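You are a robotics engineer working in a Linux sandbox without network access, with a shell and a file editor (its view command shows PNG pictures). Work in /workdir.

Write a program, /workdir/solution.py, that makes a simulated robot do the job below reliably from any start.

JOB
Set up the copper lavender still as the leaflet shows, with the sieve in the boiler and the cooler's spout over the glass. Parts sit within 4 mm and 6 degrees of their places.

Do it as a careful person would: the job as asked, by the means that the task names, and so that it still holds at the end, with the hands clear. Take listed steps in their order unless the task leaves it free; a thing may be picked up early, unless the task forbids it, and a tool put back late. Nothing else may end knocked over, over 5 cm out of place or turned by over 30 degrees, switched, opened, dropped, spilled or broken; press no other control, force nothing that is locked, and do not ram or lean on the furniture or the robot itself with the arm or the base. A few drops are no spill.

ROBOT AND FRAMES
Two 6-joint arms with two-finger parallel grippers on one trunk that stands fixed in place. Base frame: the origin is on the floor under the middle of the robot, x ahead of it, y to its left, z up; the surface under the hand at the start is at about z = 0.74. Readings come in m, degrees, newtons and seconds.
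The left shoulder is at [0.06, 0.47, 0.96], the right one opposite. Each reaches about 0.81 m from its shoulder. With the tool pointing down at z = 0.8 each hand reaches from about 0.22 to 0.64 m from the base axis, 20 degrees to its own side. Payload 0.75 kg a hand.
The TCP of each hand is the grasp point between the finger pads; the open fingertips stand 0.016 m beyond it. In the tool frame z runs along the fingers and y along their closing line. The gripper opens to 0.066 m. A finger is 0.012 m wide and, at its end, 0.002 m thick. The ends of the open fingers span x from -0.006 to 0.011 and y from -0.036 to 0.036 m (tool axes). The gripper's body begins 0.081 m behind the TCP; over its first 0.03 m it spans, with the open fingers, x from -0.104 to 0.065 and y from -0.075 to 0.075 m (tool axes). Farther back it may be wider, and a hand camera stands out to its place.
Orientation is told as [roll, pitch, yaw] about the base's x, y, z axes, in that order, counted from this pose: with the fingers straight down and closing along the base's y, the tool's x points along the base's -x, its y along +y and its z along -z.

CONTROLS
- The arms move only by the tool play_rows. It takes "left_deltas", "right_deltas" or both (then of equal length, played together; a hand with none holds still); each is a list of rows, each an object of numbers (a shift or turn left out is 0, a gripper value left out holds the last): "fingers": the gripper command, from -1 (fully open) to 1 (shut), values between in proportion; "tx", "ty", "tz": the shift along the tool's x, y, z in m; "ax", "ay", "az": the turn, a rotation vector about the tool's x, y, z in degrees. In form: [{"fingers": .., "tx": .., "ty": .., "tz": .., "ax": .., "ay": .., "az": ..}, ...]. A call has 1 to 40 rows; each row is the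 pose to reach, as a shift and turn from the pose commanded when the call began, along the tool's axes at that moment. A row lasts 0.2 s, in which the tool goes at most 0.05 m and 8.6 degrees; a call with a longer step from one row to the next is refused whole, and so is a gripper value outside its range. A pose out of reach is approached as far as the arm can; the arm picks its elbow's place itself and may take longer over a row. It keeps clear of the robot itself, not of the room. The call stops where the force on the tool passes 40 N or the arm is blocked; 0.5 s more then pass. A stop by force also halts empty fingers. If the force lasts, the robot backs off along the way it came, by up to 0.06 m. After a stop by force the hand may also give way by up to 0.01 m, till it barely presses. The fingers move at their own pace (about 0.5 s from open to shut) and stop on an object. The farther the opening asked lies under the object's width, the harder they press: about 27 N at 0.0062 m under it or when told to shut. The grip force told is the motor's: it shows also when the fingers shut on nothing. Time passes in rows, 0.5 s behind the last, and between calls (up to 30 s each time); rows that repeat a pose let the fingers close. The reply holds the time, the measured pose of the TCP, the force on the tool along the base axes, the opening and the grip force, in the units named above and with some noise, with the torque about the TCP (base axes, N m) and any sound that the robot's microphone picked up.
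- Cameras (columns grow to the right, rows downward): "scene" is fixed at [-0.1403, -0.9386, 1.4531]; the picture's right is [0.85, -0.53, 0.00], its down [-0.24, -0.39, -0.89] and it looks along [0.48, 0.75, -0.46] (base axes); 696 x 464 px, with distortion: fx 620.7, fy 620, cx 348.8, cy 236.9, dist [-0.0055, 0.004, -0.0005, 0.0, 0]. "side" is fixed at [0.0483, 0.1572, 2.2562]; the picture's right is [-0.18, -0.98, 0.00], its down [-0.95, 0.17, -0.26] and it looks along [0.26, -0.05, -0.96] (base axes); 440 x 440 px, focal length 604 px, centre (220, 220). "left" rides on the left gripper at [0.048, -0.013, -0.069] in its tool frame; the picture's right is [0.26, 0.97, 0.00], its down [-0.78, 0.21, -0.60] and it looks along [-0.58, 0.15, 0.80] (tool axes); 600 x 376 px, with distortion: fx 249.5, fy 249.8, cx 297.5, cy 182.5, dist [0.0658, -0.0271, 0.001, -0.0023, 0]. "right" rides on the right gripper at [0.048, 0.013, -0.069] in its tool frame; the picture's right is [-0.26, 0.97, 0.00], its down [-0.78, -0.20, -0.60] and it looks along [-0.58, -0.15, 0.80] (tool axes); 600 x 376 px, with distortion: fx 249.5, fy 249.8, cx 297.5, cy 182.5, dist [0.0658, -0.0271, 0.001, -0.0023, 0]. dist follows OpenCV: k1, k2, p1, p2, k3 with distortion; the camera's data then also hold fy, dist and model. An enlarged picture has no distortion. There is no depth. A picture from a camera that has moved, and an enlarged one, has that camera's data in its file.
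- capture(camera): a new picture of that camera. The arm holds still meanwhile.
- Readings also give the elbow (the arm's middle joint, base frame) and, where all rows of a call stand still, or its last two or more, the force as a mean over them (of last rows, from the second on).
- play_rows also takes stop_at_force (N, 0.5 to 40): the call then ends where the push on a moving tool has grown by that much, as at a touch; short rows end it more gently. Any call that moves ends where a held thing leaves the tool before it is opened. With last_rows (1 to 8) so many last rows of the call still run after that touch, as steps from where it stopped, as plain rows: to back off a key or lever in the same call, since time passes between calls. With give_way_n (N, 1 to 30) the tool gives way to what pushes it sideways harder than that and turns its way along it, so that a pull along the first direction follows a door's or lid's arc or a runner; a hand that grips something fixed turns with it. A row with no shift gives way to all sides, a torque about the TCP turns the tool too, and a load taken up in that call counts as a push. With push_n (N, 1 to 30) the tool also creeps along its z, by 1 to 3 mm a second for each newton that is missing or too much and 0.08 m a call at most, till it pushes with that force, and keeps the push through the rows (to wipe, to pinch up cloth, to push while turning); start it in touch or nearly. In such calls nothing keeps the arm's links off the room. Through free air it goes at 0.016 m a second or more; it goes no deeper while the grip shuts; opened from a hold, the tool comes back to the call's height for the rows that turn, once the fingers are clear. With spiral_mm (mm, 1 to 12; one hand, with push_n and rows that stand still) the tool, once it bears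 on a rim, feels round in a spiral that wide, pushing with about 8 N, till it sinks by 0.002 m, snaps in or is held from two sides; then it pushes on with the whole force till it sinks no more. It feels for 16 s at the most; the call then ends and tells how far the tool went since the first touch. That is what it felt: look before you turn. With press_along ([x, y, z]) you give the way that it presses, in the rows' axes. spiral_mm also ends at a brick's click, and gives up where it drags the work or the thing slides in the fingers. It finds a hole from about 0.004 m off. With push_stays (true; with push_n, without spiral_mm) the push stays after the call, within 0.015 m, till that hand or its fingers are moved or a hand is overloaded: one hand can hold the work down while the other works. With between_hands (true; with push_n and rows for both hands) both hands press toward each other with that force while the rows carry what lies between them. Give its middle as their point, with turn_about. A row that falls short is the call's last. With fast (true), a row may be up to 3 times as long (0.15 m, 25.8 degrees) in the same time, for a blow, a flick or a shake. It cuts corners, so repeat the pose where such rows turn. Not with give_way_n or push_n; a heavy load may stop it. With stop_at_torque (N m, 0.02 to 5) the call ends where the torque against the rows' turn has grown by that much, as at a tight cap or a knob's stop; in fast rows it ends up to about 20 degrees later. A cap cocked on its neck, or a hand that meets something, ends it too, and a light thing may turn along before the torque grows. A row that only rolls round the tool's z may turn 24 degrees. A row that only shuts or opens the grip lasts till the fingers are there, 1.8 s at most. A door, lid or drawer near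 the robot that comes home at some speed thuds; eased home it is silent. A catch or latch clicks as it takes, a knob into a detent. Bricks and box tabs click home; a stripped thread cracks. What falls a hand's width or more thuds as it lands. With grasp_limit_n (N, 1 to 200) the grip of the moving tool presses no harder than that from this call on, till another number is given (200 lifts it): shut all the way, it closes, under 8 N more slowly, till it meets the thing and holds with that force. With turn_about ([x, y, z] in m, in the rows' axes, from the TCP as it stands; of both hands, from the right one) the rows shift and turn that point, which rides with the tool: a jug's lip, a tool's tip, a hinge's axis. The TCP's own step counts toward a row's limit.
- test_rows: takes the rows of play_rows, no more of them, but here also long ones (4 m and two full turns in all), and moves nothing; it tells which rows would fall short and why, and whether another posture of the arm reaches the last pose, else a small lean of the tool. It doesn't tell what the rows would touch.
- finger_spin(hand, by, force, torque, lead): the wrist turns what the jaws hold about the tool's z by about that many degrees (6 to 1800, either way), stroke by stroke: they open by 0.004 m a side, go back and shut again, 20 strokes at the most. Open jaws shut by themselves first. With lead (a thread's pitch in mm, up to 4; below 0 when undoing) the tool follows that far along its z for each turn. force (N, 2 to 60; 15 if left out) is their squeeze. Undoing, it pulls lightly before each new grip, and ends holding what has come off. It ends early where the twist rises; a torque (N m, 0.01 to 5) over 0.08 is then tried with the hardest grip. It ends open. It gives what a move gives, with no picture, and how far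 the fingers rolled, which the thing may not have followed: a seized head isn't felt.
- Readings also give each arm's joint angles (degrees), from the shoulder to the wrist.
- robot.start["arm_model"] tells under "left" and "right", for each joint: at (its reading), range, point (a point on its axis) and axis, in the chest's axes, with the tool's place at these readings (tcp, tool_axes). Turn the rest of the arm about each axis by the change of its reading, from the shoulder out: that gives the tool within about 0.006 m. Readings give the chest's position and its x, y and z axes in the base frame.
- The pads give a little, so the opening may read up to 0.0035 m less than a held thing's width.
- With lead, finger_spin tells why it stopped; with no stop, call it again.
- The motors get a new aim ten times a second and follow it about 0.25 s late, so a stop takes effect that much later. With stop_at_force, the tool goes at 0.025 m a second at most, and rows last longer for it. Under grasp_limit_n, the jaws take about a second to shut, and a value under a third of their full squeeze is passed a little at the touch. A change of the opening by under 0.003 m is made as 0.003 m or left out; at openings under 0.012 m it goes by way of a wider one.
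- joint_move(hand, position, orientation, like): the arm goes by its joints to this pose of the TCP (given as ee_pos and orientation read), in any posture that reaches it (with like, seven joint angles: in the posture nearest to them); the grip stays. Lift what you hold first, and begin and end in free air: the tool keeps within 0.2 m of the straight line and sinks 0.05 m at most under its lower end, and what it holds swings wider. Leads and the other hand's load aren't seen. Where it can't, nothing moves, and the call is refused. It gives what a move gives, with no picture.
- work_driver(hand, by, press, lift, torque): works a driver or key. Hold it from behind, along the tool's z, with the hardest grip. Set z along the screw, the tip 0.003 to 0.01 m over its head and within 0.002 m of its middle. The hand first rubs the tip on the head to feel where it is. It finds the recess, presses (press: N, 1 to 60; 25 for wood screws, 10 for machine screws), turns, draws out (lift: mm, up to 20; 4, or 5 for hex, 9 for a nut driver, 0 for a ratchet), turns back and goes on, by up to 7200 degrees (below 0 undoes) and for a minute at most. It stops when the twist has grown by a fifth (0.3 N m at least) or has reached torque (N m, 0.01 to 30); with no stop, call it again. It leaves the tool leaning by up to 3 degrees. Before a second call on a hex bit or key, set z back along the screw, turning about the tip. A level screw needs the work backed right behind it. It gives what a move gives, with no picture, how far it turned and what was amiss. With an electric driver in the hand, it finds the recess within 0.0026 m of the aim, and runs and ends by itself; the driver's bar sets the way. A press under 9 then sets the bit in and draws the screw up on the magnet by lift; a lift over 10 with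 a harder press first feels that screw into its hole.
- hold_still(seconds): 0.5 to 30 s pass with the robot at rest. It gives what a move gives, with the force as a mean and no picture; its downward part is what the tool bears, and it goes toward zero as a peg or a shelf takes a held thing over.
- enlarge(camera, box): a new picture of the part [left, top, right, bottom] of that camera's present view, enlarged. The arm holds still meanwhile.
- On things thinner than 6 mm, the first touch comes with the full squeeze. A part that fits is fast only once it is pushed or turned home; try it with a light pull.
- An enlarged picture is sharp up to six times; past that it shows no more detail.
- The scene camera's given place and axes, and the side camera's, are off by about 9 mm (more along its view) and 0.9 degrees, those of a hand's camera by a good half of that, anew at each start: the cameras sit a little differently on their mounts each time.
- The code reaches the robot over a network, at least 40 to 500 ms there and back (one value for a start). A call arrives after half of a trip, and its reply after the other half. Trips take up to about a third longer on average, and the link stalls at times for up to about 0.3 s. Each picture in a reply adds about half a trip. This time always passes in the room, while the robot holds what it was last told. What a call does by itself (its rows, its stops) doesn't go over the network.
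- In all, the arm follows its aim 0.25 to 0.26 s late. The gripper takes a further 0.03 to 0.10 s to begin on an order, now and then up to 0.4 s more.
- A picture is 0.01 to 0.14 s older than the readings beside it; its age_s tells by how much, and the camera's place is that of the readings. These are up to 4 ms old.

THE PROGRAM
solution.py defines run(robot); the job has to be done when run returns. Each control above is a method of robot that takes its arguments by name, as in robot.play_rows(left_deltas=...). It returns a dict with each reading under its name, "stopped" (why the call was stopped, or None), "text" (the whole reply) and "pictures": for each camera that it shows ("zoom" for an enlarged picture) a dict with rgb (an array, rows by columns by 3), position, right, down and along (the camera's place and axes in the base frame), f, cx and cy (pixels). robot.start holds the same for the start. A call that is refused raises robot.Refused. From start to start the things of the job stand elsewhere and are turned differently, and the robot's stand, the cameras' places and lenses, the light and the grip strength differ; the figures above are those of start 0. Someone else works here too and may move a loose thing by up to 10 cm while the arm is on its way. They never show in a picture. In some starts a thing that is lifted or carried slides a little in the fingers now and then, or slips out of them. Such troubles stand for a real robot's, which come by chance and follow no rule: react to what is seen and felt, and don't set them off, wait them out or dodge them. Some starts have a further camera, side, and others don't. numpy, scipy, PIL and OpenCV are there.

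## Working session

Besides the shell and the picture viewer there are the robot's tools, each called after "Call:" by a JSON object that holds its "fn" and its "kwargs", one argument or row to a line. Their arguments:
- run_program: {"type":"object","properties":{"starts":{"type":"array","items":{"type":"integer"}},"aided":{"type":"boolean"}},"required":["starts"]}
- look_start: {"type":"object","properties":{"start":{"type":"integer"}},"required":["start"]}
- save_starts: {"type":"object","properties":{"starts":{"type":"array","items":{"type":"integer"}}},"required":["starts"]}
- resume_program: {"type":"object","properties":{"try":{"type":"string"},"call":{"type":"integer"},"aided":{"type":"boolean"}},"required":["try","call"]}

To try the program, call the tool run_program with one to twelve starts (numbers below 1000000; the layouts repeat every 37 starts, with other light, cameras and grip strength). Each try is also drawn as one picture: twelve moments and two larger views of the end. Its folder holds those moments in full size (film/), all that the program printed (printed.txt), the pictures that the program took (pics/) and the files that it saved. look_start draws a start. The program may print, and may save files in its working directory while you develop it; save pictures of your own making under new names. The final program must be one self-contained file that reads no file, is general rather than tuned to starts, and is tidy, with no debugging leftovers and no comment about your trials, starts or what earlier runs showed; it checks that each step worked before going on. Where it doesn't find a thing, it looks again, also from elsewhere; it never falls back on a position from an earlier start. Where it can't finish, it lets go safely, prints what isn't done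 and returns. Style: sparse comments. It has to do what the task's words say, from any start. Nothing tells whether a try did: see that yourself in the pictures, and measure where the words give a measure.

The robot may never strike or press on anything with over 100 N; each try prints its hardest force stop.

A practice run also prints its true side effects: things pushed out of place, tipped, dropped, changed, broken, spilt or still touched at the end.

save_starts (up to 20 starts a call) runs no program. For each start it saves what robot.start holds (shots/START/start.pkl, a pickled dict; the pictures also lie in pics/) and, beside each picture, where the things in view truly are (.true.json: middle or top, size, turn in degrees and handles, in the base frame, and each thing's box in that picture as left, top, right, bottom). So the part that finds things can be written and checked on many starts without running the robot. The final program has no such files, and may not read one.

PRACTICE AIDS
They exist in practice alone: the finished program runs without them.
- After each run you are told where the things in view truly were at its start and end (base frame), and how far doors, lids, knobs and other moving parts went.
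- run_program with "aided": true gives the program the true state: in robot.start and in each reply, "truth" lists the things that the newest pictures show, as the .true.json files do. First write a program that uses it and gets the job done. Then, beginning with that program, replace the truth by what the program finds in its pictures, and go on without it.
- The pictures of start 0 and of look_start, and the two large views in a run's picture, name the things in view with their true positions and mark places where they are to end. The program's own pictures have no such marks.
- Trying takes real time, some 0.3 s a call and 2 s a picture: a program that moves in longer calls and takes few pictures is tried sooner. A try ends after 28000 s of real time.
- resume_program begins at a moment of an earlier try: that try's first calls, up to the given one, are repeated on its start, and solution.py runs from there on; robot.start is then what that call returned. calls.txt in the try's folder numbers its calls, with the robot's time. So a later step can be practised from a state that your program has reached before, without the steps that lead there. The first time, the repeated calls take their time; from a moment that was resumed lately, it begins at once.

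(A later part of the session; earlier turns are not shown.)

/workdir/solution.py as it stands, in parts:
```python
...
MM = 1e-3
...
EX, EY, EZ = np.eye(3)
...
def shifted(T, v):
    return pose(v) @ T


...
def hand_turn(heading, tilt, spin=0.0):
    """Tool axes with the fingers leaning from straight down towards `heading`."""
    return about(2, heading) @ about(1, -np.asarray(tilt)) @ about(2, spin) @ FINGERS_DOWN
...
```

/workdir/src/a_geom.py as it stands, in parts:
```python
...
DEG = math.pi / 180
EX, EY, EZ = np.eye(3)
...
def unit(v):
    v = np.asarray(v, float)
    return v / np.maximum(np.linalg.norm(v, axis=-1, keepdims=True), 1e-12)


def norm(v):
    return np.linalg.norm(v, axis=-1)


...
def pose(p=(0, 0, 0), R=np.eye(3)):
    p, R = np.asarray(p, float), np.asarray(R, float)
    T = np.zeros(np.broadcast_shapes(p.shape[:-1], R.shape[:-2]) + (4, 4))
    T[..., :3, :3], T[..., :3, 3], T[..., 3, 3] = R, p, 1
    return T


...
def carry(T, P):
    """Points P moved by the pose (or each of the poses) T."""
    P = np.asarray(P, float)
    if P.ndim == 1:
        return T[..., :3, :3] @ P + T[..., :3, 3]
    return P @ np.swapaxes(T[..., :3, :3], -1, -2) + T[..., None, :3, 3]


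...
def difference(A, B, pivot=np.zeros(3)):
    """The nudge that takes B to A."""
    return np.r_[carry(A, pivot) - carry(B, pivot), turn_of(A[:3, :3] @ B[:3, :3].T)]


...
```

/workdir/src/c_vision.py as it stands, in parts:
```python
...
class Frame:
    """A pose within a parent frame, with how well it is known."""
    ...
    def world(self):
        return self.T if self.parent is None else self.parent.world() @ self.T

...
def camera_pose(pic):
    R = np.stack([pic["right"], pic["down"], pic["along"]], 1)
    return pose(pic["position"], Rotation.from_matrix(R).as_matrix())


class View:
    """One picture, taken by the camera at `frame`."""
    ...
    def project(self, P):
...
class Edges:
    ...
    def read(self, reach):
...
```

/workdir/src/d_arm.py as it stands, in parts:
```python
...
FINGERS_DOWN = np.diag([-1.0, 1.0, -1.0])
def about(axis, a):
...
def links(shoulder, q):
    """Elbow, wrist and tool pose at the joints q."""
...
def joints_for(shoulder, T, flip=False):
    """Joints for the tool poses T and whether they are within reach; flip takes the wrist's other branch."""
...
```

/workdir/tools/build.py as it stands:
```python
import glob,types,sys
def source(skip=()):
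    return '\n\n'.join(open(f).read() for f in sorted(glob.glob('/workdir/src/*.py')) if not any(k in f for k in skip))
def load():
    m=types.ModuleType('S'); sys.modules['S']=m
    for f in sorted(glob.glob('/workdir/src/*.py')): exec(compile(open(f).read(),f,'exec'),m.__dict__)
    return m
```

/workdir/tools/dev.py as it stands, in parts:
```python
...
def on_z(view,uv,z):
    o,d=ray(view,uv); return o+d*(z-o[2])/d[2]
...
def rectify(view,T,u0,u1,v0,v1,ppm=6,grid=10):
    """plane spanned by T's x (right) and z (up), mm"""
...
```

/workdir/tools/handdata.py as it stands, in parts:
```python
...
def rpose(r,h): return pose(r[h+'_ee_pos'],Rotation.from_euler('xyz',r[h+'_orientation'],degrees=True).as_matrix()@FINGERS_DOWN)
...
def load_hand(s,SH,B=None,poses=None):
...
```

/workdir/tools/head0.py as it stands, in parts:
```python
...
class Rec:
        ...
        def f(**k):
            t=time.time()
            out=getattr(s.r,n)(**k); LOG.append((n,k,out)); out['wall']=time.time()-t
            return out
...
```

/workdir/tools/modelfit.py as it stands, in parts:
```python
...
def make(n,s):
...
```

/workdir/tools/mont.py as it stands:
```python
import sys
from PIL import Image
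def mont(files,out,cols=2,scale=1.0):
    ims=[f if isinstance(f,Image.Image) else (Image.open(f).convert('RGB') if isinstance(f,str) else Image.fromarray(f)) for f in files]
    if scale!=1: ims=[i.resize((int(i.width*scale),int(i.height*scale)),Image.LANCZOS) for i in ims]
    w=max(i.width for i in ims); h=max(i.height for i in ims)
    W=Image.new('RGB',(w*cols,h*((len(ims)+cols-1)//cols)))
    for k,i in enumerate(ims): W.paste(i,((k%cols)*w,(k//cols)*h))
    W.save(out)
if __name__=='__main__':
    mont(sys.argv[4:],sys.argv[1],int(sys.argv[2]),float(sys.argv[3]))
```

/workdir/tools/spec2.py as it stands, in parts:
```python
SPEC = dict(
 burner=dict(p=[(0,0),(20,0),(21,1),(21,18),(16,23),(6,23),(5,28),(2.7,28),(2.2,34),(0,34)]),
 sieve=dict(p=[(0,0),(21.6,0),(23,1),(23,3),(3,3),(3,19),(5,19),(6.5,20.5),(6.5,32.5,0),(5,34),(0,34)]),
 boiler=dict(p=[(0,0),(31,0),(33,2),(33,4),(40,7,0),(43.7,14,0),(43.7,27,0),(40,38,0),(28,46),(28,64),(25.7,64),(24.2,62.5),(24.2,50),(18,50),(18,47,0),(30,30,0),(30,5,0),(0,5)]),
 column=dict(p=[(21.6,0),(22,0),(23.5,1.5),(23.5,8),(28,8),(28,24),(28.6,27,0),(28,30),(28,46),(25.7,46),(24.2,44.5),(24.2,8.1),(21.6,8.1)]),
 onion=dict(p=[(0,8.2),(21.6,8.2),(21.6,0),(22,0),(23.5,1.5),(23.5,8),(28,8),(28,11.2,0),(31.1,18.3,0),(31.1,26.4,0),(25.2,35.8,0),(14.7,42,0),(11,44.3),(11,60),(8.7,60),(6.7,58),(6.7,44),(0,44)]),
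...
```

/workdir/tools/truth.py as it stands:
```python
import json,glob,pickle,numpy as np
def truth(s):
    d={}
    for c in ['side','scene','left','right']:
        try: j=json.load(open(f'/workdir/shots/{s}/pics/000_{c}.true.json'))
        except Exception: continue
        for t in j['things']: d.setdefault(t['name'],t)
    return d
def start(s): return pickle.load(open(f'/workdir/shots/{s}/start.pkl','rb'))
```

View /workdir/view/a.png

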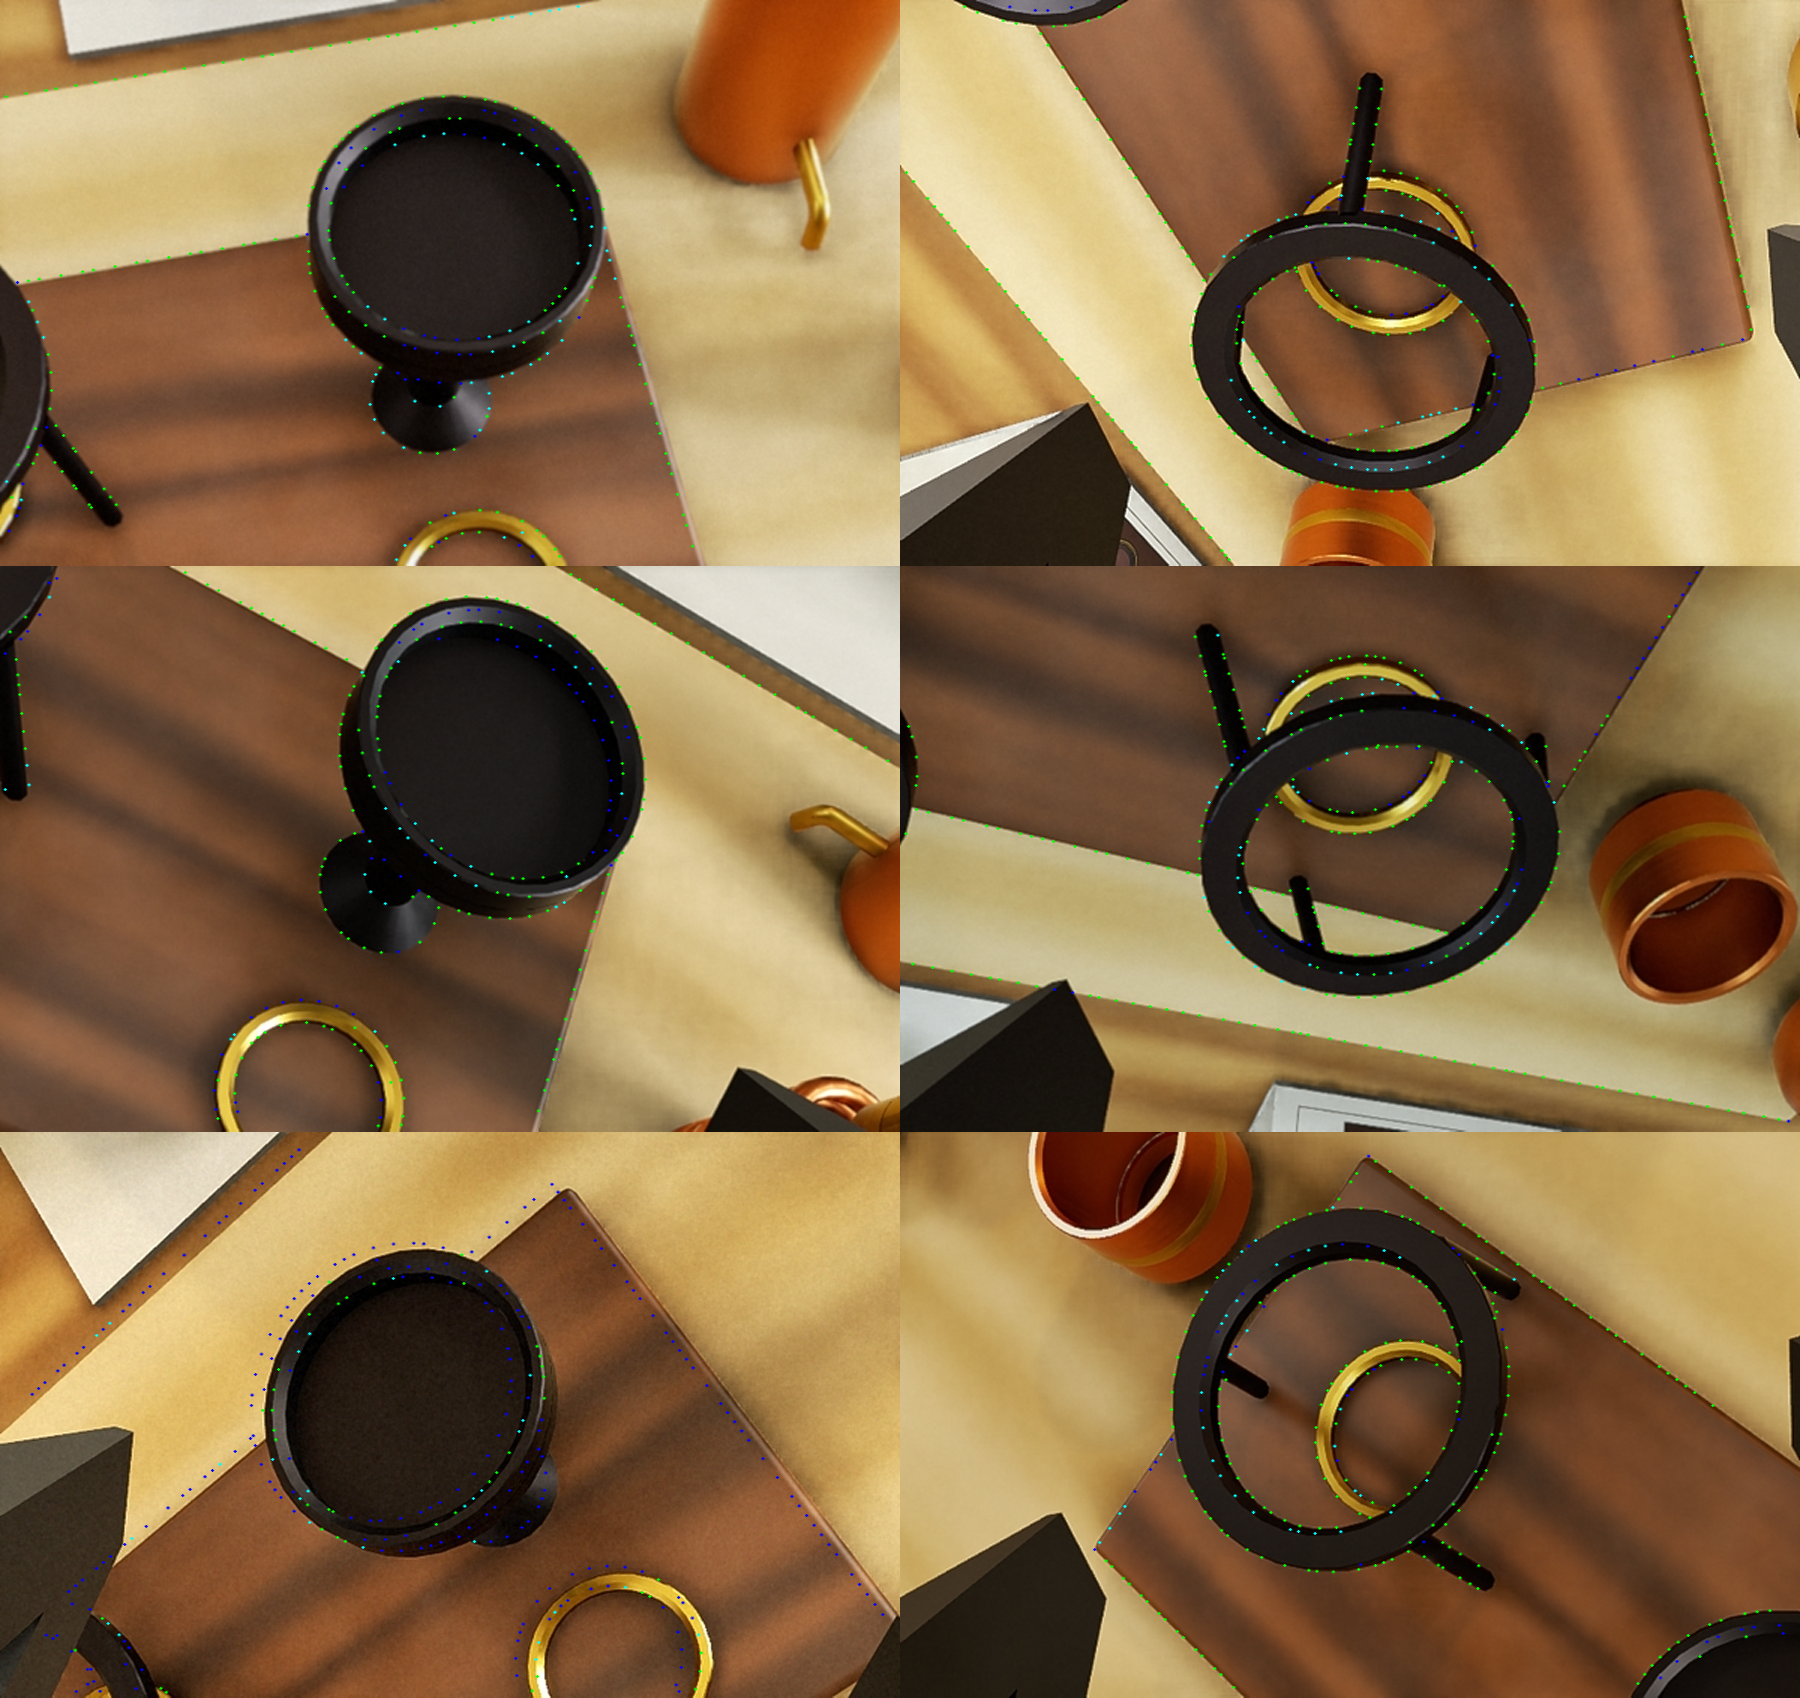

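```bash
cd /workdir/tools; cat > s2.py <<'E'
from modelfit import *
from spec2 import SPEC
from handdata import load_hand
SH={n:make(n,s) for n,s in SPEC.items()}; P=pickle.load(open('hp2.pkl','rb'))
for s in(0,5,12):
    B,out=load_hand(s,SH,poses=P[s]); L=pickle.load(open(f'/workdir/runs/006_start{s}/log.pkl','rb'))
    caps=[(r['pictures'][k['camera']],L[i+1][2]['pictures']['zoom']) for i,(n,k,r) in enumerate(L) if n=='capture' and r.get('name') not in(None,'fingers','hand')]
    row=[]
    for o,(a,b) in zip(out,caps):
        v,z=o['v'],o['z']; ys,xs=np.mgrid[0:z.size[1],0:z.size[0]]; Q=np.dstack([(xs-z.c[0])/z.f[0],(ys-z.c[1])/z.f[1],np.ones(xs.shape)])
        uv=v.project(carry(v.frame.world(),Q.reshape(-1,3))).reshape(Q.shape[:2]+(2,)).astype(np.float32)
        g=cv2.cvtColor(cv2.remap(v.rgb,uv,None,cv2.INTER_LINEAR),cv2.COLOR_RGB2GRAY).astype(np.float32); h=cv2.GaussianBlur(cv2.cvtColor(z.rgb,cv2.COLOR_RGB2GRAY).astype(np.float32),(0,0),z.f[0]/250*.7)
        _,M=cv2.findTransformECC(h,g,np.eye(2,3,dtype=np.float32),cv2.MOTION_TRANSLATION)
        d=difference(camera_pose(a),camera_pose(b))
        row.append('(%.1f,%.1f|%.1f,%.2f)'%(*(M[:,2]*250/z.f[0]),norm(d[:3])*1e3,norm(d[3:])/DEG))
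    print(s,' '.join(row))
print(a.keys(),b.keys())
E
python s2.py
```

```text
0 (0.4,0.3|0.1,0.02) (-0.5,0.5|0.1,0.06) (0.2,0.5|0.1,0.03) (0.1,0.4|0.3,0.01) (-0.2,-0.1|0.1,0.01) (0.1,0.1|0.0,0.01) (-0.2,-0.2|0.0,0.01) (0.3,0.1|0.4,0.21) (-0.0,0.1|0.1,0.00) (0.1,0.1|0.1,0.01) (-0.5,-0.0|0.1,0.01) (0.4,0.3|0.5,0.05) (0.3,0.3|0.1,0.02) (0.2,-0.4|0.3,0.15) (0.1,-0.0|0.1,0.01) (-0.5,0.8|0.3,0.06) (-0.1,0.0|0.1,0.01) (0.5,0.3|0.1,0.06) (0.7,-0.8|0.3,0.11) (0.1,0.4|0.0,0.01) (0.4,-0.0|0.2,0.05) (-0.0,0.4|0.9,0.29) (-2.5,2.0|1.4,0.13) (0.3,-0.1|0.1,0.01) (-0.0,0.1|0.0,0.00) (0.1,-0.1|0.0,0.01) (-0.2,-0.5|0.1,0.02) (0.0,-0.1|0.0,0.00) (-0.5,-1.4|0.1,0.04) (0.2,-0.2|0.1,0.01)
5 (0.1,-0.1|0.1,0.01) (0.4,-0.9|0.4,0.13) (0.2,0.2|0.3,0.04) (0.1,-0.0|0.1,0.14) (0.2,0.1|0.7,0.38) (0.1,0.1|0.0,0.00) (-0.2,0.3|0.6,0.37) (-0.1,0.4|0.1,0.02) (0.1,0.0|0.0,0.00) (-0.3,0.2|0.3,0.03) (-1.0,0.4|0.6,0.07) (0.1,0.1|0.0,0.00) (0.1,-0.0|0.1,0.00) (1.2,-0.5|0.9,0.11) (-0.0,-0.1|0.0,0.02) (0.1,-0.1|0.0,0.01) (-0.2,-0.1|0.4,0.06) (0.1,-0.0|0.0,0.00) (0.0,0.2|0.0,0.01) (0.1,0.3|0.3,0.08) (0.1,-0.1|0.1,0.02) (0.3,0.4|0.5,0.04) (-0.0,0.2|0.0,0.04) (-0.2,0.1|0.2,0.02) (-0.1,0.0|0.1,0.02) (0.2,0.1|0.1,0.02) (0.1,0.1|0.2,0.03) (0.1,-0.0|0.1,0.02) (0.2,0.2|0.1,0.02) (0.1,-0.1|0.0,0.01)
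12 (0.1,-0.2|0.1,0.02) (-2.7,-0.3|2.4,0.19) (0.1,-0.0|0.0,0.00) (0.1,0.1|0.1,0.01) (0.1,0.0|0.0,0.00) (0.0,0.5|0.2,0.03) (-0.4,-0.1|0.2,0.08) (-0.0,0.1|0.1,0.02) (0.2,0.0|0.0,0.01) (0.2,0.1|0.0,0.00) (0.0,-0.1|0.1,0.03) (0.2,0.0|0.0,0.02) (-0.1,0.4|0.1,0.05) (0.0,-0.1|0.1,0.02) (0.0,-0.1|0.0,0.01) (0.1,-0.0|0.1,0.01) (0.2,0.4|0.1,0.06) (0.2,0.1|0.1,0.05) (0.1,0.0|0.2,0.02) (0.2,-0.1|0.1,0.03) (0.1,-0.0|0.0,0.01) (0.1,0.6|0.1,0.04) (0.3,-0.6|1.0,0.22) (-0.0,-0.1|0.0,0.01) (0.0,0.1|0.0,0.00) (0.0,-0.3|0.2,0.02) (0.1,0.0|0.1,0.07) (-0.1,0.1|1.0,0.10) (-0.1,-0.2|0.1,0.11) (-0.0,-0.0|0.1,0.01)
dict_keys(['position', 'right', 'down', 'along', 'f', 'cx', 'cy', 'fy', 'dist', 'model', 'age_s', 'rgb']) dict_keys(['position', 'right', 'down', 'along', 'f', 'cx', 'cy', 'age_s', 'rgb'])
```

```bash
cd /workdir/tools; cat > l1.py <<'E'
from handdata import *
SHO={'left':np.array([.06,.47,.96]),'right':np.array([.06,-.47,.96])}
def torques(q):
    R1=about(2,q[0]); R2=R1@about(1,q[1]); R3=R2@about(1,q[2]); R4=R3@about(2,q[3]); R5=R4@about(1,q[4]); e,w,T=links(np.zeros(3),q)
    ax=[EZ,R1[:,1],R1[:,1],R3[:,2],R4[:,1],R5[:,2]]; org=[0*e,0*e,e,w,w,w]
    ms=[(e*.7,.8,1),((e+w)/2,.9,2),(w+.075*T[:3,2]-.012*T[:3,0],.9,5)]
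    return np.array([sum(np.cross(p-org[k],-9.8*m*EZ)@ax[k] for p,m,j in ms if j>=k) for k in range(6)])
for s in(0,5,12):
  L=pickle.load(open(f'/workdir/runs/006_start{s}/log.pkl','rb'))
  for h in SHO:
    X=[];Y=[];D=[];prev=None; E=[]
    for i,(n,k,r) in enumerate(L):
        if n=='joint_move' and k['hand']==h:
            C=pose(k['position'],Rotation.from_euler('xyz',k['orientation'],degrees=True).as_matrix()@FINGERS_DOWN); qc=joints_for(SHO[h],C)[0]; q=joints_for(SHO[h],rpose(r,h))[0]
            if prev is not None and 'like' in k:
                X.append(torques(q)); Y.append((q-qc)/DEG); D.append(np.sign(q-prev)); E.append(np.delete(np.array(r[h+'_joint angles']),2)*([-1,1,1,-1,1,-1] if h=='left' else 1)-q/DEG)
            prev=q
    X,Y,D=map(np.array,(X,Y,D)); o=[]
    for j in range(6):
        A=np.c_[X[:,j],D[:,j]]; c=np.linalg.lstsq(A,Y[:,j],rcond=None)[0]; o.append('%.2f %.2f (%.2f)'%(*c,(Y[:,j]-A@c).std()))
    print(s,h[0],len(X),' | '.join(o),np.abs(E).max(0).round(2))
print(X.mean(0),Y.mean(0))
E
python l1.py
```

```text
0 l 10 0.00 -0.03 (0.12) | 0.14 -0.86 (0.27) | 0.13 -0.54 (0.33) | 0.41 -0.18 (0.19) | 0.51 -0.26 (0.27) | 5.42 -0.13 (0.21) [0.08 0.09 0.18 0.21 0.17 0.19]
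0 r 20 0.00 -0.07 (0.16) | 0.13 -0.89 (0.12) | 0.12 -0.44 (0.27) | 0.47 -0.17 (0.18) | -0.12 -0.35 (0.20) | 6.23 -0.29 (0.18) [0.08 0.1  0.11 0.15 0.17 0.14]
5 l 10 0.00 -0.10 (0.10) | 0.14 -0.86 (0.18) | 0.10 -0.47 (0.26) | 0.94 -0.14 (0.14) | 1.13 -0.18 (0.22) | 6.79 -0.35 (0.21) [0.06 0.11 0.18 0.12 0.19 0.14]
5 r 20 0.00 -0.06 (0.13) | 0.13 -0.77 (0.15) | 0.12 -0.41 (0.20) | 0.95 -0.19 (0.12) | 0.35 -0.19 (0.19) | 1.46 -0.17 (0.16) [0.08 0.1  0.14 0.12 0.09 0.14]
12 l 10 0.00 -0.04 (0.18) | 0.12 -0.82 (0.16) | 0.10 -0.40 (0.25) | 0.89 -0.40 (0.29) | 0.13 -0.22 (0.18) | 0.78 0.04 (0.45) [0.07 0.22 0.43 0.13 0.25 0.18]
12 r 20 0.00 -0.07 (0.13) | 0.12 -0.80 (0.25) | 0.12 -0.41 (0.26) | 1.09 -0.07 (0.20) | 0.45 -0.14 (0.30) | 0.93 -0.30 (0.22) [0.06 0.13 0.24 0.14 0.27 0.18]
[ 0.      8.8934  4.0615 -0.006   0.1595  0.0023] [-0.0276  1.0138  0.5546 -0.0747  0.0555  0.0981]
```

```bash
cd /workdir; cat > tools/mk.py <<'E'
import sys; sys.path.insert(0,'/workdir/tools')
import build
REC='''
import pickle, time
LOG=[]
class Rec:
    def __init__(s,r): s.r=r; s.start=r.start; s.Refused=r.Refused; LOG.append(('start',{},r.start))
    def __getattr__(s,n):
        def f(**k):
            out=getattr(s.r,n)(**k); LOG.append((n,k,out)); return out
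        return f
def save(): pickle.dump(LOG,open('log.pkl','wb'))
'''
if __name__=='__main__':
    open('/workdir/solution.py','w').write(build.source()+REC+open(sys.argv[1]).read())
E
cat > tools/x1.py <<'E'
def run(robot):
    robot=Rec(robot); out=[]
    def rp(r): return pose(r['right_ee_pos'],Rotation.from_euler('xyz',r['right_orientation'],degrees=True).as_matrix()@FINGERS_DOWN)
    robot.joint_move(hand='left',position=[.3,.62,1.1],orientation=[0,0,30])
    for p,az,tilt in[((.55,-.08,.93),38,35),((.42,-.15,.92),40,5)]:
        C=pose(p,hand_turn(az*DEG,tilt*DEG))
        robot.joint_move(hand='right',position=list(np.array(p)+[0,0,.08]),orientation=Rotation.from_matrix(C[:3,:3]@FINGERS_DOWN).as_euler('xyz',degrees=True).tolist())
        r=robot.joint_move(hand='right',position=list(p),orientation=Rotation.from_matrix(C[:3,:3]@FINGERS_DOWN).as_euler('xyz',degrees=True).tolist()); out.append(('j',r['t'],C,rp(r)))
        for t in(.5,.5,1,2,4): r=robot.hold_still(seconds=t); out.append(('h',r['t'],C,rp(r)))
        rad=about(2,az*DEG)@EX
        for d in(-EZ,rad,np.cross(EZ,rad)):
            for st in[2]*6+[-2]*6+[10,0,0,-10,0,0,1,1,1,-1,-1,-1]:
                v=d*st*MM; t=C[:3,:3].T@v; C=shifted(C,v)
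                r=robot.play_rows(right_deltas=[dict(tx=t[0],ty=t[1],tz=t[2])]); out.append(('s',r['t'],C,rp(r),r['right_contact_force']))
    pickle.dump(out,open('steps.pkl','wb'))
E
python tools/mk.py tools/x1.py
```

```text
(no output)
```

Call:
{"fn": "run_program", "kwargs": {
  "starts": [0,5],
  "aided": true
}}

```text
start 0: the program ran to its end; ended at 141 s after 159 calls; force stops 0; side effects: none; picture: runs/007_start0/film.png
truly, at the start (base frame, m): spirit burner middle [0.444, 0.043, 0.769], turned -78.0 degrees; boiler middle [0.645, 0.255, 0.784], turned -90.0 degrees; sieve middle [0.363, 0.164, 0.757], turned -142.0 degrees; column middle [0.64, 0.16, 0.775], turned 109.0 degrees; onion head middle [0.532, 0.291, 0.782], turned 179.0 degrees; cooler middle [0.647, -0.21, 0.788], turned -90.0 degrees; cooling coil middle [0.562, -0.248, 0.799], turned 35.0 degrees; swan neck middle [0.598, -0.31, 0.802], turned -180.0 degrees; thermometer middle [0.443, -0.141, 0.765], turned -46.0 degrees; collecting glass middle [0.47, -0.296, 0.776], turned -168.0 degrees; still stand middle [0.56, -0.02, 0.795], turned -90.0 degrees; lavender still board middle [0.55, -0.02, 0.772], turned -90.0 degrees
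truly, at the end (base frame, m): spirit burner middle [0.444, 0.043, 0.769], turned -78.0 degrees; boiler middle [0.645, 0.255, 0.784], turned -90.0 degrees; sieve middle [0.363, 0.164, 0.757], turned -142.0 degrees; column middle [0.64, 0.16, 0.775], turned 109.0 degrees; onion head middle [0.532, 0.291, 0.782], turned 179.0 degrees; cooler middle [0.647, -0.21, 0.788], turned -90.0 degrees; cooling coil middle [0.562, -0.248, 0.799], turned 35.0 degrees; swan neck middle [0.598, -0.31, 0.802], turned -180.0 degrees; thermometer middle [0.443, -0.141, 0.765], turned -46.0 degrees; collecting glass middle [0.47, -0.296, 0.776], turned -168.0 degrees; still stand middle [0.56, -0.02, 0.795], turned -90.0 degrees; lavender still board middle [0.55, -0.02, 0.772], turned -90.0 degrees; carton leaflet middle [0.826, -0.22, 0.873], turned 90.0 degrees

start 5: the program ran to its end; ended at 144 s after 159 calls; force stops 0; side effects: none; picture: runs/007_start5/film.png
truly, at the start (base frame, m): spirit burner middle [0.343, 0.248, 0.757], turned -131.0 degrees; boiler middle [0.634, 0.297, 0.784], turned 81.0 degrees; sieve middle [0.367, 0.144, 0.757], turned -105.0 degrees; column middle [0.59, 0.163, 0.775], turned -90.0 degrees; onion head middle [0.524, 0.294, 0.782], turned 25.0 degrees; cooler middle [0.661, -0.242, 0.788], turned 170.0 degrees; cooling coil middle [0.545, -0.21, 0.799], turned -90.0 degrees; swan neck middle [0.598, -0.31, 0.802], turned -180.0 degrees; thermometer middle [0.44, -0.201, 0.765], turned 55.0 degrees; collecting glass middle [0.353, -0.232, 0.764], turned -106.0 degrees; still stand middle [0.56, -0.02, 0.795], turned -90.0 degrees; lavender still board middle [0.55, -0.02, 0.772], turned -90.0 degrees
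truly, at the end (base frame, m): spirit burner middle [0.343, 0.248, 0.757], turned -131.0 degrees; boiler middle [0.634, 0.297, 0.784], turned 81.0 degrees; sieve middle [0.367, 0.144, 0.757], turned -105.0 degrees; column middle [0.59, 0.163, 0.775], turned -90.0 degrees; onion head middle [0.524, 0.294, 0.782], turned 25.0 degrees; cooler middle [0.661, -0.242, 0.788], turned 170.0 degrees; cooling coil middle [0.545, -0.21, 0.799], turned -90.0 degrees; swan neck middle [0.598, -0.31, 0.802], turned -180.0 degrees; thermometer middle [0.44, -0.201, 0.765], turned 55.0 degrees; collecting glass middle [0.353, -0.232, 0.764], turned -106.0 degrees; still stand middle [0.56, -0.02, 0.795], turned -90.0 degrees; lavender still board middle [0.55, -0.02, 0.772], turned -90.0 degrees; carton leaflet middle [0.826, -0.22, 0.873], turned 90.0 degrees
```

```bash
cd /workdir/tools; cat > l2.py <<'E'
from dev import *
from PIL import Image, ImageDraw
sh=np.array([.06,-.47,.96]); im=Image.new('RGB',(1700,1100),'white'); d=ImageDraw.Draw(im)
for col,s in enumerate((0,5)):
    O=pickle.load(open(f'/workdir/runs/007_start{s}/steps.pkl','rb'))
    for half in(0,1):
        P=O[78*half:78*half+78]; rad=unit((P[0][2][:3,3]-sh)*[1,1,0]); B=np.array([EZ,rad,np.cross(EZ,rad)]); p0=P[0][2][:3,3]
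        c=np.array([B@(o[2][:3,3]-p0) for o in P])*1e3; r=np.array([B@(o[3][:3,3]-p0) for o in P])*1e3
        x0,y0=col*850+30,half*550+275
        for k in range(-20,21,5): d.line([(x0,y0-k*12),(x0+800,y0-k*12)],fill='#ddd'); d.text((x0-22,y0-k*12-5),str(k),fill='black')
        for j,cl in enumerate(['blue','red','green']):
            d.line([(x0+i*10,y0-v*12) for i,v in enumerate(c[:,j])],fill=cl)
            for i,v in enumerate(r[:,j]): d.ellipse([x0+i*10-3,y0-v*12-3,x0+i*10+3,y0-v*12+3],fill=cl)
        lag=np.array([joints_for(sh,o[3])[0]-joints_for(sh,o[2])[0] for o in P])/DEG
        print(s,half,'lag deg'); print(lag[[0,1,2,3,5,8,11,14,17,18,20,21,23]].T.round(2)[1:5])
im.save('../view/a.png')
E
python l2.py
```

```text
0 0 lag deg
[[ 0.44  0.47  0.5   0.56  0.59  0.34  0.37  0.74  1.13  0.57  0.58  1.22  1.2 ]
 [-0.19 -0.12 -0.08 -0.11  0.17  0.13  0.06  0.62  0.85 -0.14 -0.04  0.62  0.6 ]
 [ 0.2   0.19  0.19  0.16  0.17  0.15  0.34  0.36  0.16  0.35  0.35  0.14  0.32]
 [ 0.64  0.55  0.48  0.55  0.34  0.43  0.37 -0.16 -0.08  0.46  0.37  0.16  0.09]]
0 1 lag deg
[[ 0.17  0.22  0.22  0.27  0.32  0.07  0.16  0.58  0.93  0.34  0.35  0.97  0.97]
 [ 0.14  0.24  0.28  0.28  0.43  0.38  0.28  0.84  1.08  0.32  0.38  1.05  0.96]
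 [-0.19 -0.08 -0.08 -0.08 -0.08 -0.08 -0.08 -0.07 -0.04 -0.08 -0.08 -0.05 -0.05]
 [ 0.09 -0.06 -0.1  -0.04 -0.15 -0.05 -0.04 -0.62 -0.41 -0.16 -0.23 -0.42 -0.34]]
5 0 lag deg
[[ 0.32  0.3   0.34  0.38  0.51  0.48  0.22  0.75  1.07  0.5   0.48  1.08  1.12]
 [ 0.25  0.36  0.32  0.4   0.48  0.2   0.31  0.72  0.86  0.12  0.27  1.07  0.93]
 [-0.3  -0.28 -0.27 -0.29 -0.27 -0.08 -0.07 -0.19 -0.16 -0.18 -0.18 -0.17 -0.17]
 [ 0.23  0.14  0.25  0.12  0.02  0.32  0.17 -0.17 -0.32  0.18  0.05 -0.45 -0.35]]
5 1 lag deg
[[ 0.37  0.42  0.41  0.38  0.52  0.23  0.46  0.82  1.19  0.56  0.55  1.21  1.17]
 [-0.14 -0.06  0.02  0.11  0.19  0.06 -0.14  0.61  0.94 -0.12 -0.05  0.96  0.91]
 [ 0.04  0.04  0.04  0.03  0.04  0.03  0.03  0.04  0.06  0.03  0.03  0.06  0.06]
 [ 0.47  0.34  0.27  0.21  0.19  0.31  0.37 -0.33 -0.33  0.46  0.4  -0.37 -0.18]]
```

View /workdir/view/a.png

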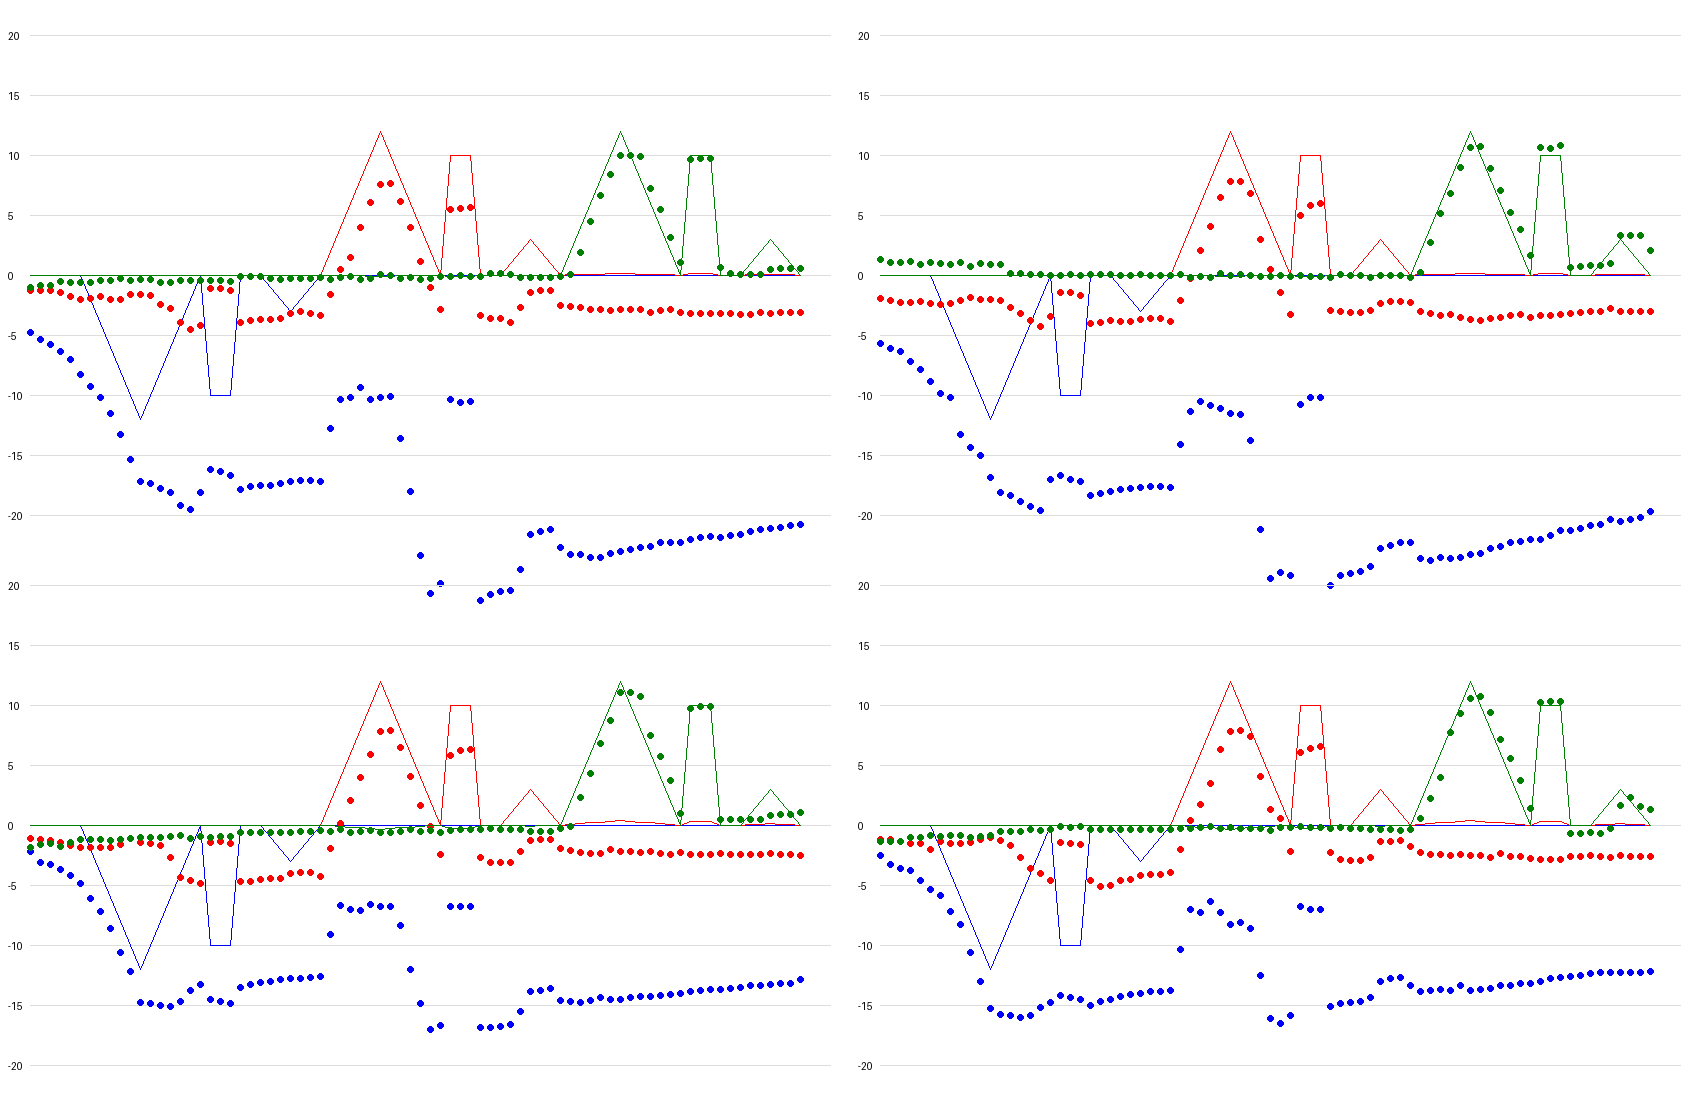

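```bash
cd /workdir/tools; python - <<'E'
from dev import *
st=start(18); print([k for k in st]); print(st['arm_model']['left']); print(st['chest position'],st['chest axes'])
for s in range(0,40):
    st=start(s); m=st['arm_model']['right']
    print(np.round(np.array(st['chest position'])+m['joints'][1]['point'],4),end=' ') if s%8==0 else None
print()
for s in(0,5,18,34,36,9):
    T=truth(s); c=np.array(T['still stand']['centre'])
    for n,t in T.items():
        if 'leaflet' in n or n not in('spirit burner','boiler','sieve','column','onion head','cooler','cooling coil','thermometer','collecting glass','swan neck','still stand','lavender still board'): print(s,n,np.array(t['centre'])-c*[1,1,0],t['size'],t['yaw'])
E
```

```text
['stopped', 'text', 't', 'left_ee_pos', 'left_orientation', 'left_contact_force', 'left_torque', 'left_gripper_width', 'left_grasp_force', 'left_joint angles', 'left_elbow', 'right_ee_pos', 'right_orientation', 'right_contact_force', 'right_torque', 'right_gripper_width', 'right_grasp_force', 'right_joint angles', 'right_elbow', 'chest position', 'chest axes', 'pictures', 'arm_model']
{'at': [45.35, 25.52, 0.0, 71.72, -0.03, 83.74, 45.09], 'range': [[-175.0, 175.0], [-104.0, 70.0], [0.0, 0.0], [2.0, 178.0], [-175.0, 175.0], [-105.0, 126.0], [-175.0, 175.0]], 'point': [[0.06, 0.47, -0.0481], [0.06, 0.47, 0.0], [0.06, 0.47, 0.0], [0.1886, 0.3398, 0.2451], [0.328, 0.1987, 0.2199], [0.3977, 0.1281, 0.2073], [0.3965, 0.1294, 0.1025]], 'axis': [[0.0, 0.0, -1.0], [0.7114, 0.7028, 0.0], [0.0, 0.0, 0.0], [0.7114, 0.7028, 0.0], [-0.6972, 0.7058, 0.126], [0.7115, 0.7027, 0.0005], [0.0117, -0.0126, 0.9999]], 'slides': [False, False, False, False, False, False, False], 'tcp': [0.3955, 0.1306, 0.0076], 'tool_axes': [[-0.9999, 0.0037, 0.0109], [0.0038, 0.9999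, 0.0125], [-0.0109, 0.0126, -0.9999]]}
[-0.0001, -0.0, 0.9599] [[1.0, -0.0002, 0.0], [0.0002, 1.0, 0.0], [0.0, 0.0, 1.0]]Traceback (most recent call last):
  File "<stdin>", line 5, in <module>
KeyError: 'joints'
```

```bash
cd /workdir/tools; python - <<'E'
from dev import *
P=np.array([np.array(start(s)['chest position'])+start(s)['arm_model']['right']['point'][1] for s in range(40)]); print(P.min(0),P.max(0))
K=('spirit burner','boiler','sieve','column','onion head','cooler','cooling coil','thermometer','collecting glass','swan neck','still stand','lavender still board')
for s in range(37):
    T=truth(s); nk=T['swan neck']['centre']; c=np.array([round(nk[0]-0.0375,2),nk[1]+0.29,0])
    print(s,c[:2],*[(n[:14],(np.array(t['centre'])-c).round(3).tolist(),t['yaw'])+((t['size'],) if s<2 else ()) for n,t in T.items() if n not in K])
E
```

```text
[ 0.0598 -0.4702  0.9598] [ 0.0602 -0.4698  0.9602]
0 [ 0.56 -0.02]
1 [ 0.56 -0.07]
2 [ 0.56 -0.02]
3 [ 0.56 -0.12]
4 [ 0.56 -0.02]
5 [ 0.56 -0.02]
6 [ 0.56 -0.02]
7 [ 0.56 -0.02]
8 [ 0.56 -0.02]
9 [0.56 0.08]
10 [ 0.56 -0.02]
11 [ 0.56 -0.02]
12 [0.56 0.03]
13 [ 0.56 -0.02]
14 [ 0.56 -0.02]
15 [ 0.56 -0.12]
16 [ 0.56 -0.12]
17 [ 0.56 -0.02]
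18 [ 0.61 -0.07]
19 [ 0.56 -0.02]
20 [ 0.56 -0.07]
21 [ 0.56 -0.02]
22 [0.56 0.03]
23 [ 0.56 -0.02]
24 [ 0.56 -0.02]
25 [ 0.56 -0.02]
26 [ 0.56 -0.02]
27 [ 0.56 -0.07]
28 [ 0.56 -0.02]
29 [ 0.56 -0.02]
30 [ 0.56 -0.02]
31 [ 0.56 -0.02]
32 [0.56 0.08]
33 [0.56 0.03]
34 [ 0.61 -0.12]
35 [ 0.61 -0.07]
36 [ 0.56 -0.22]
```

```bash
cd /workdir/tools; python - <<'E'
from dev import *
ims=[]
for s in(0,2,4,9,18,19,22,26,34,36):
    st=start(s); T=truth(s); nk=T['swan neck']['centre']; c=np.array([round(nk[0]-0.0375,2),nk[1]+0.29,0])
    for cam in('side',):
        p=st['pictures'][cam]; v=View(p,Frame(camera_pose(p)))
        im=rectify(v,pose(c+[0,0,.745],np.array([[0,0,1],[-1,0,0],[0,-1,0.]])),-500,500,-300,420,.6,100)
        for z,cl in((1.0,(255,0,0)),):
            for x in(.17,.2,.25):
                P=[on_z(v,v.project(c+[x,y,z]),.745)-c for y in(-.45,.45)]
                cv2.line(im,*[(int((500-q[1]*1000)*.6),int((420-q[0]*1000)*.6)) for q in P],cl,1)
        ims.append(im)
mont(ims[:9],'../view/a.png',3)
E
```

```text
(no output)
```

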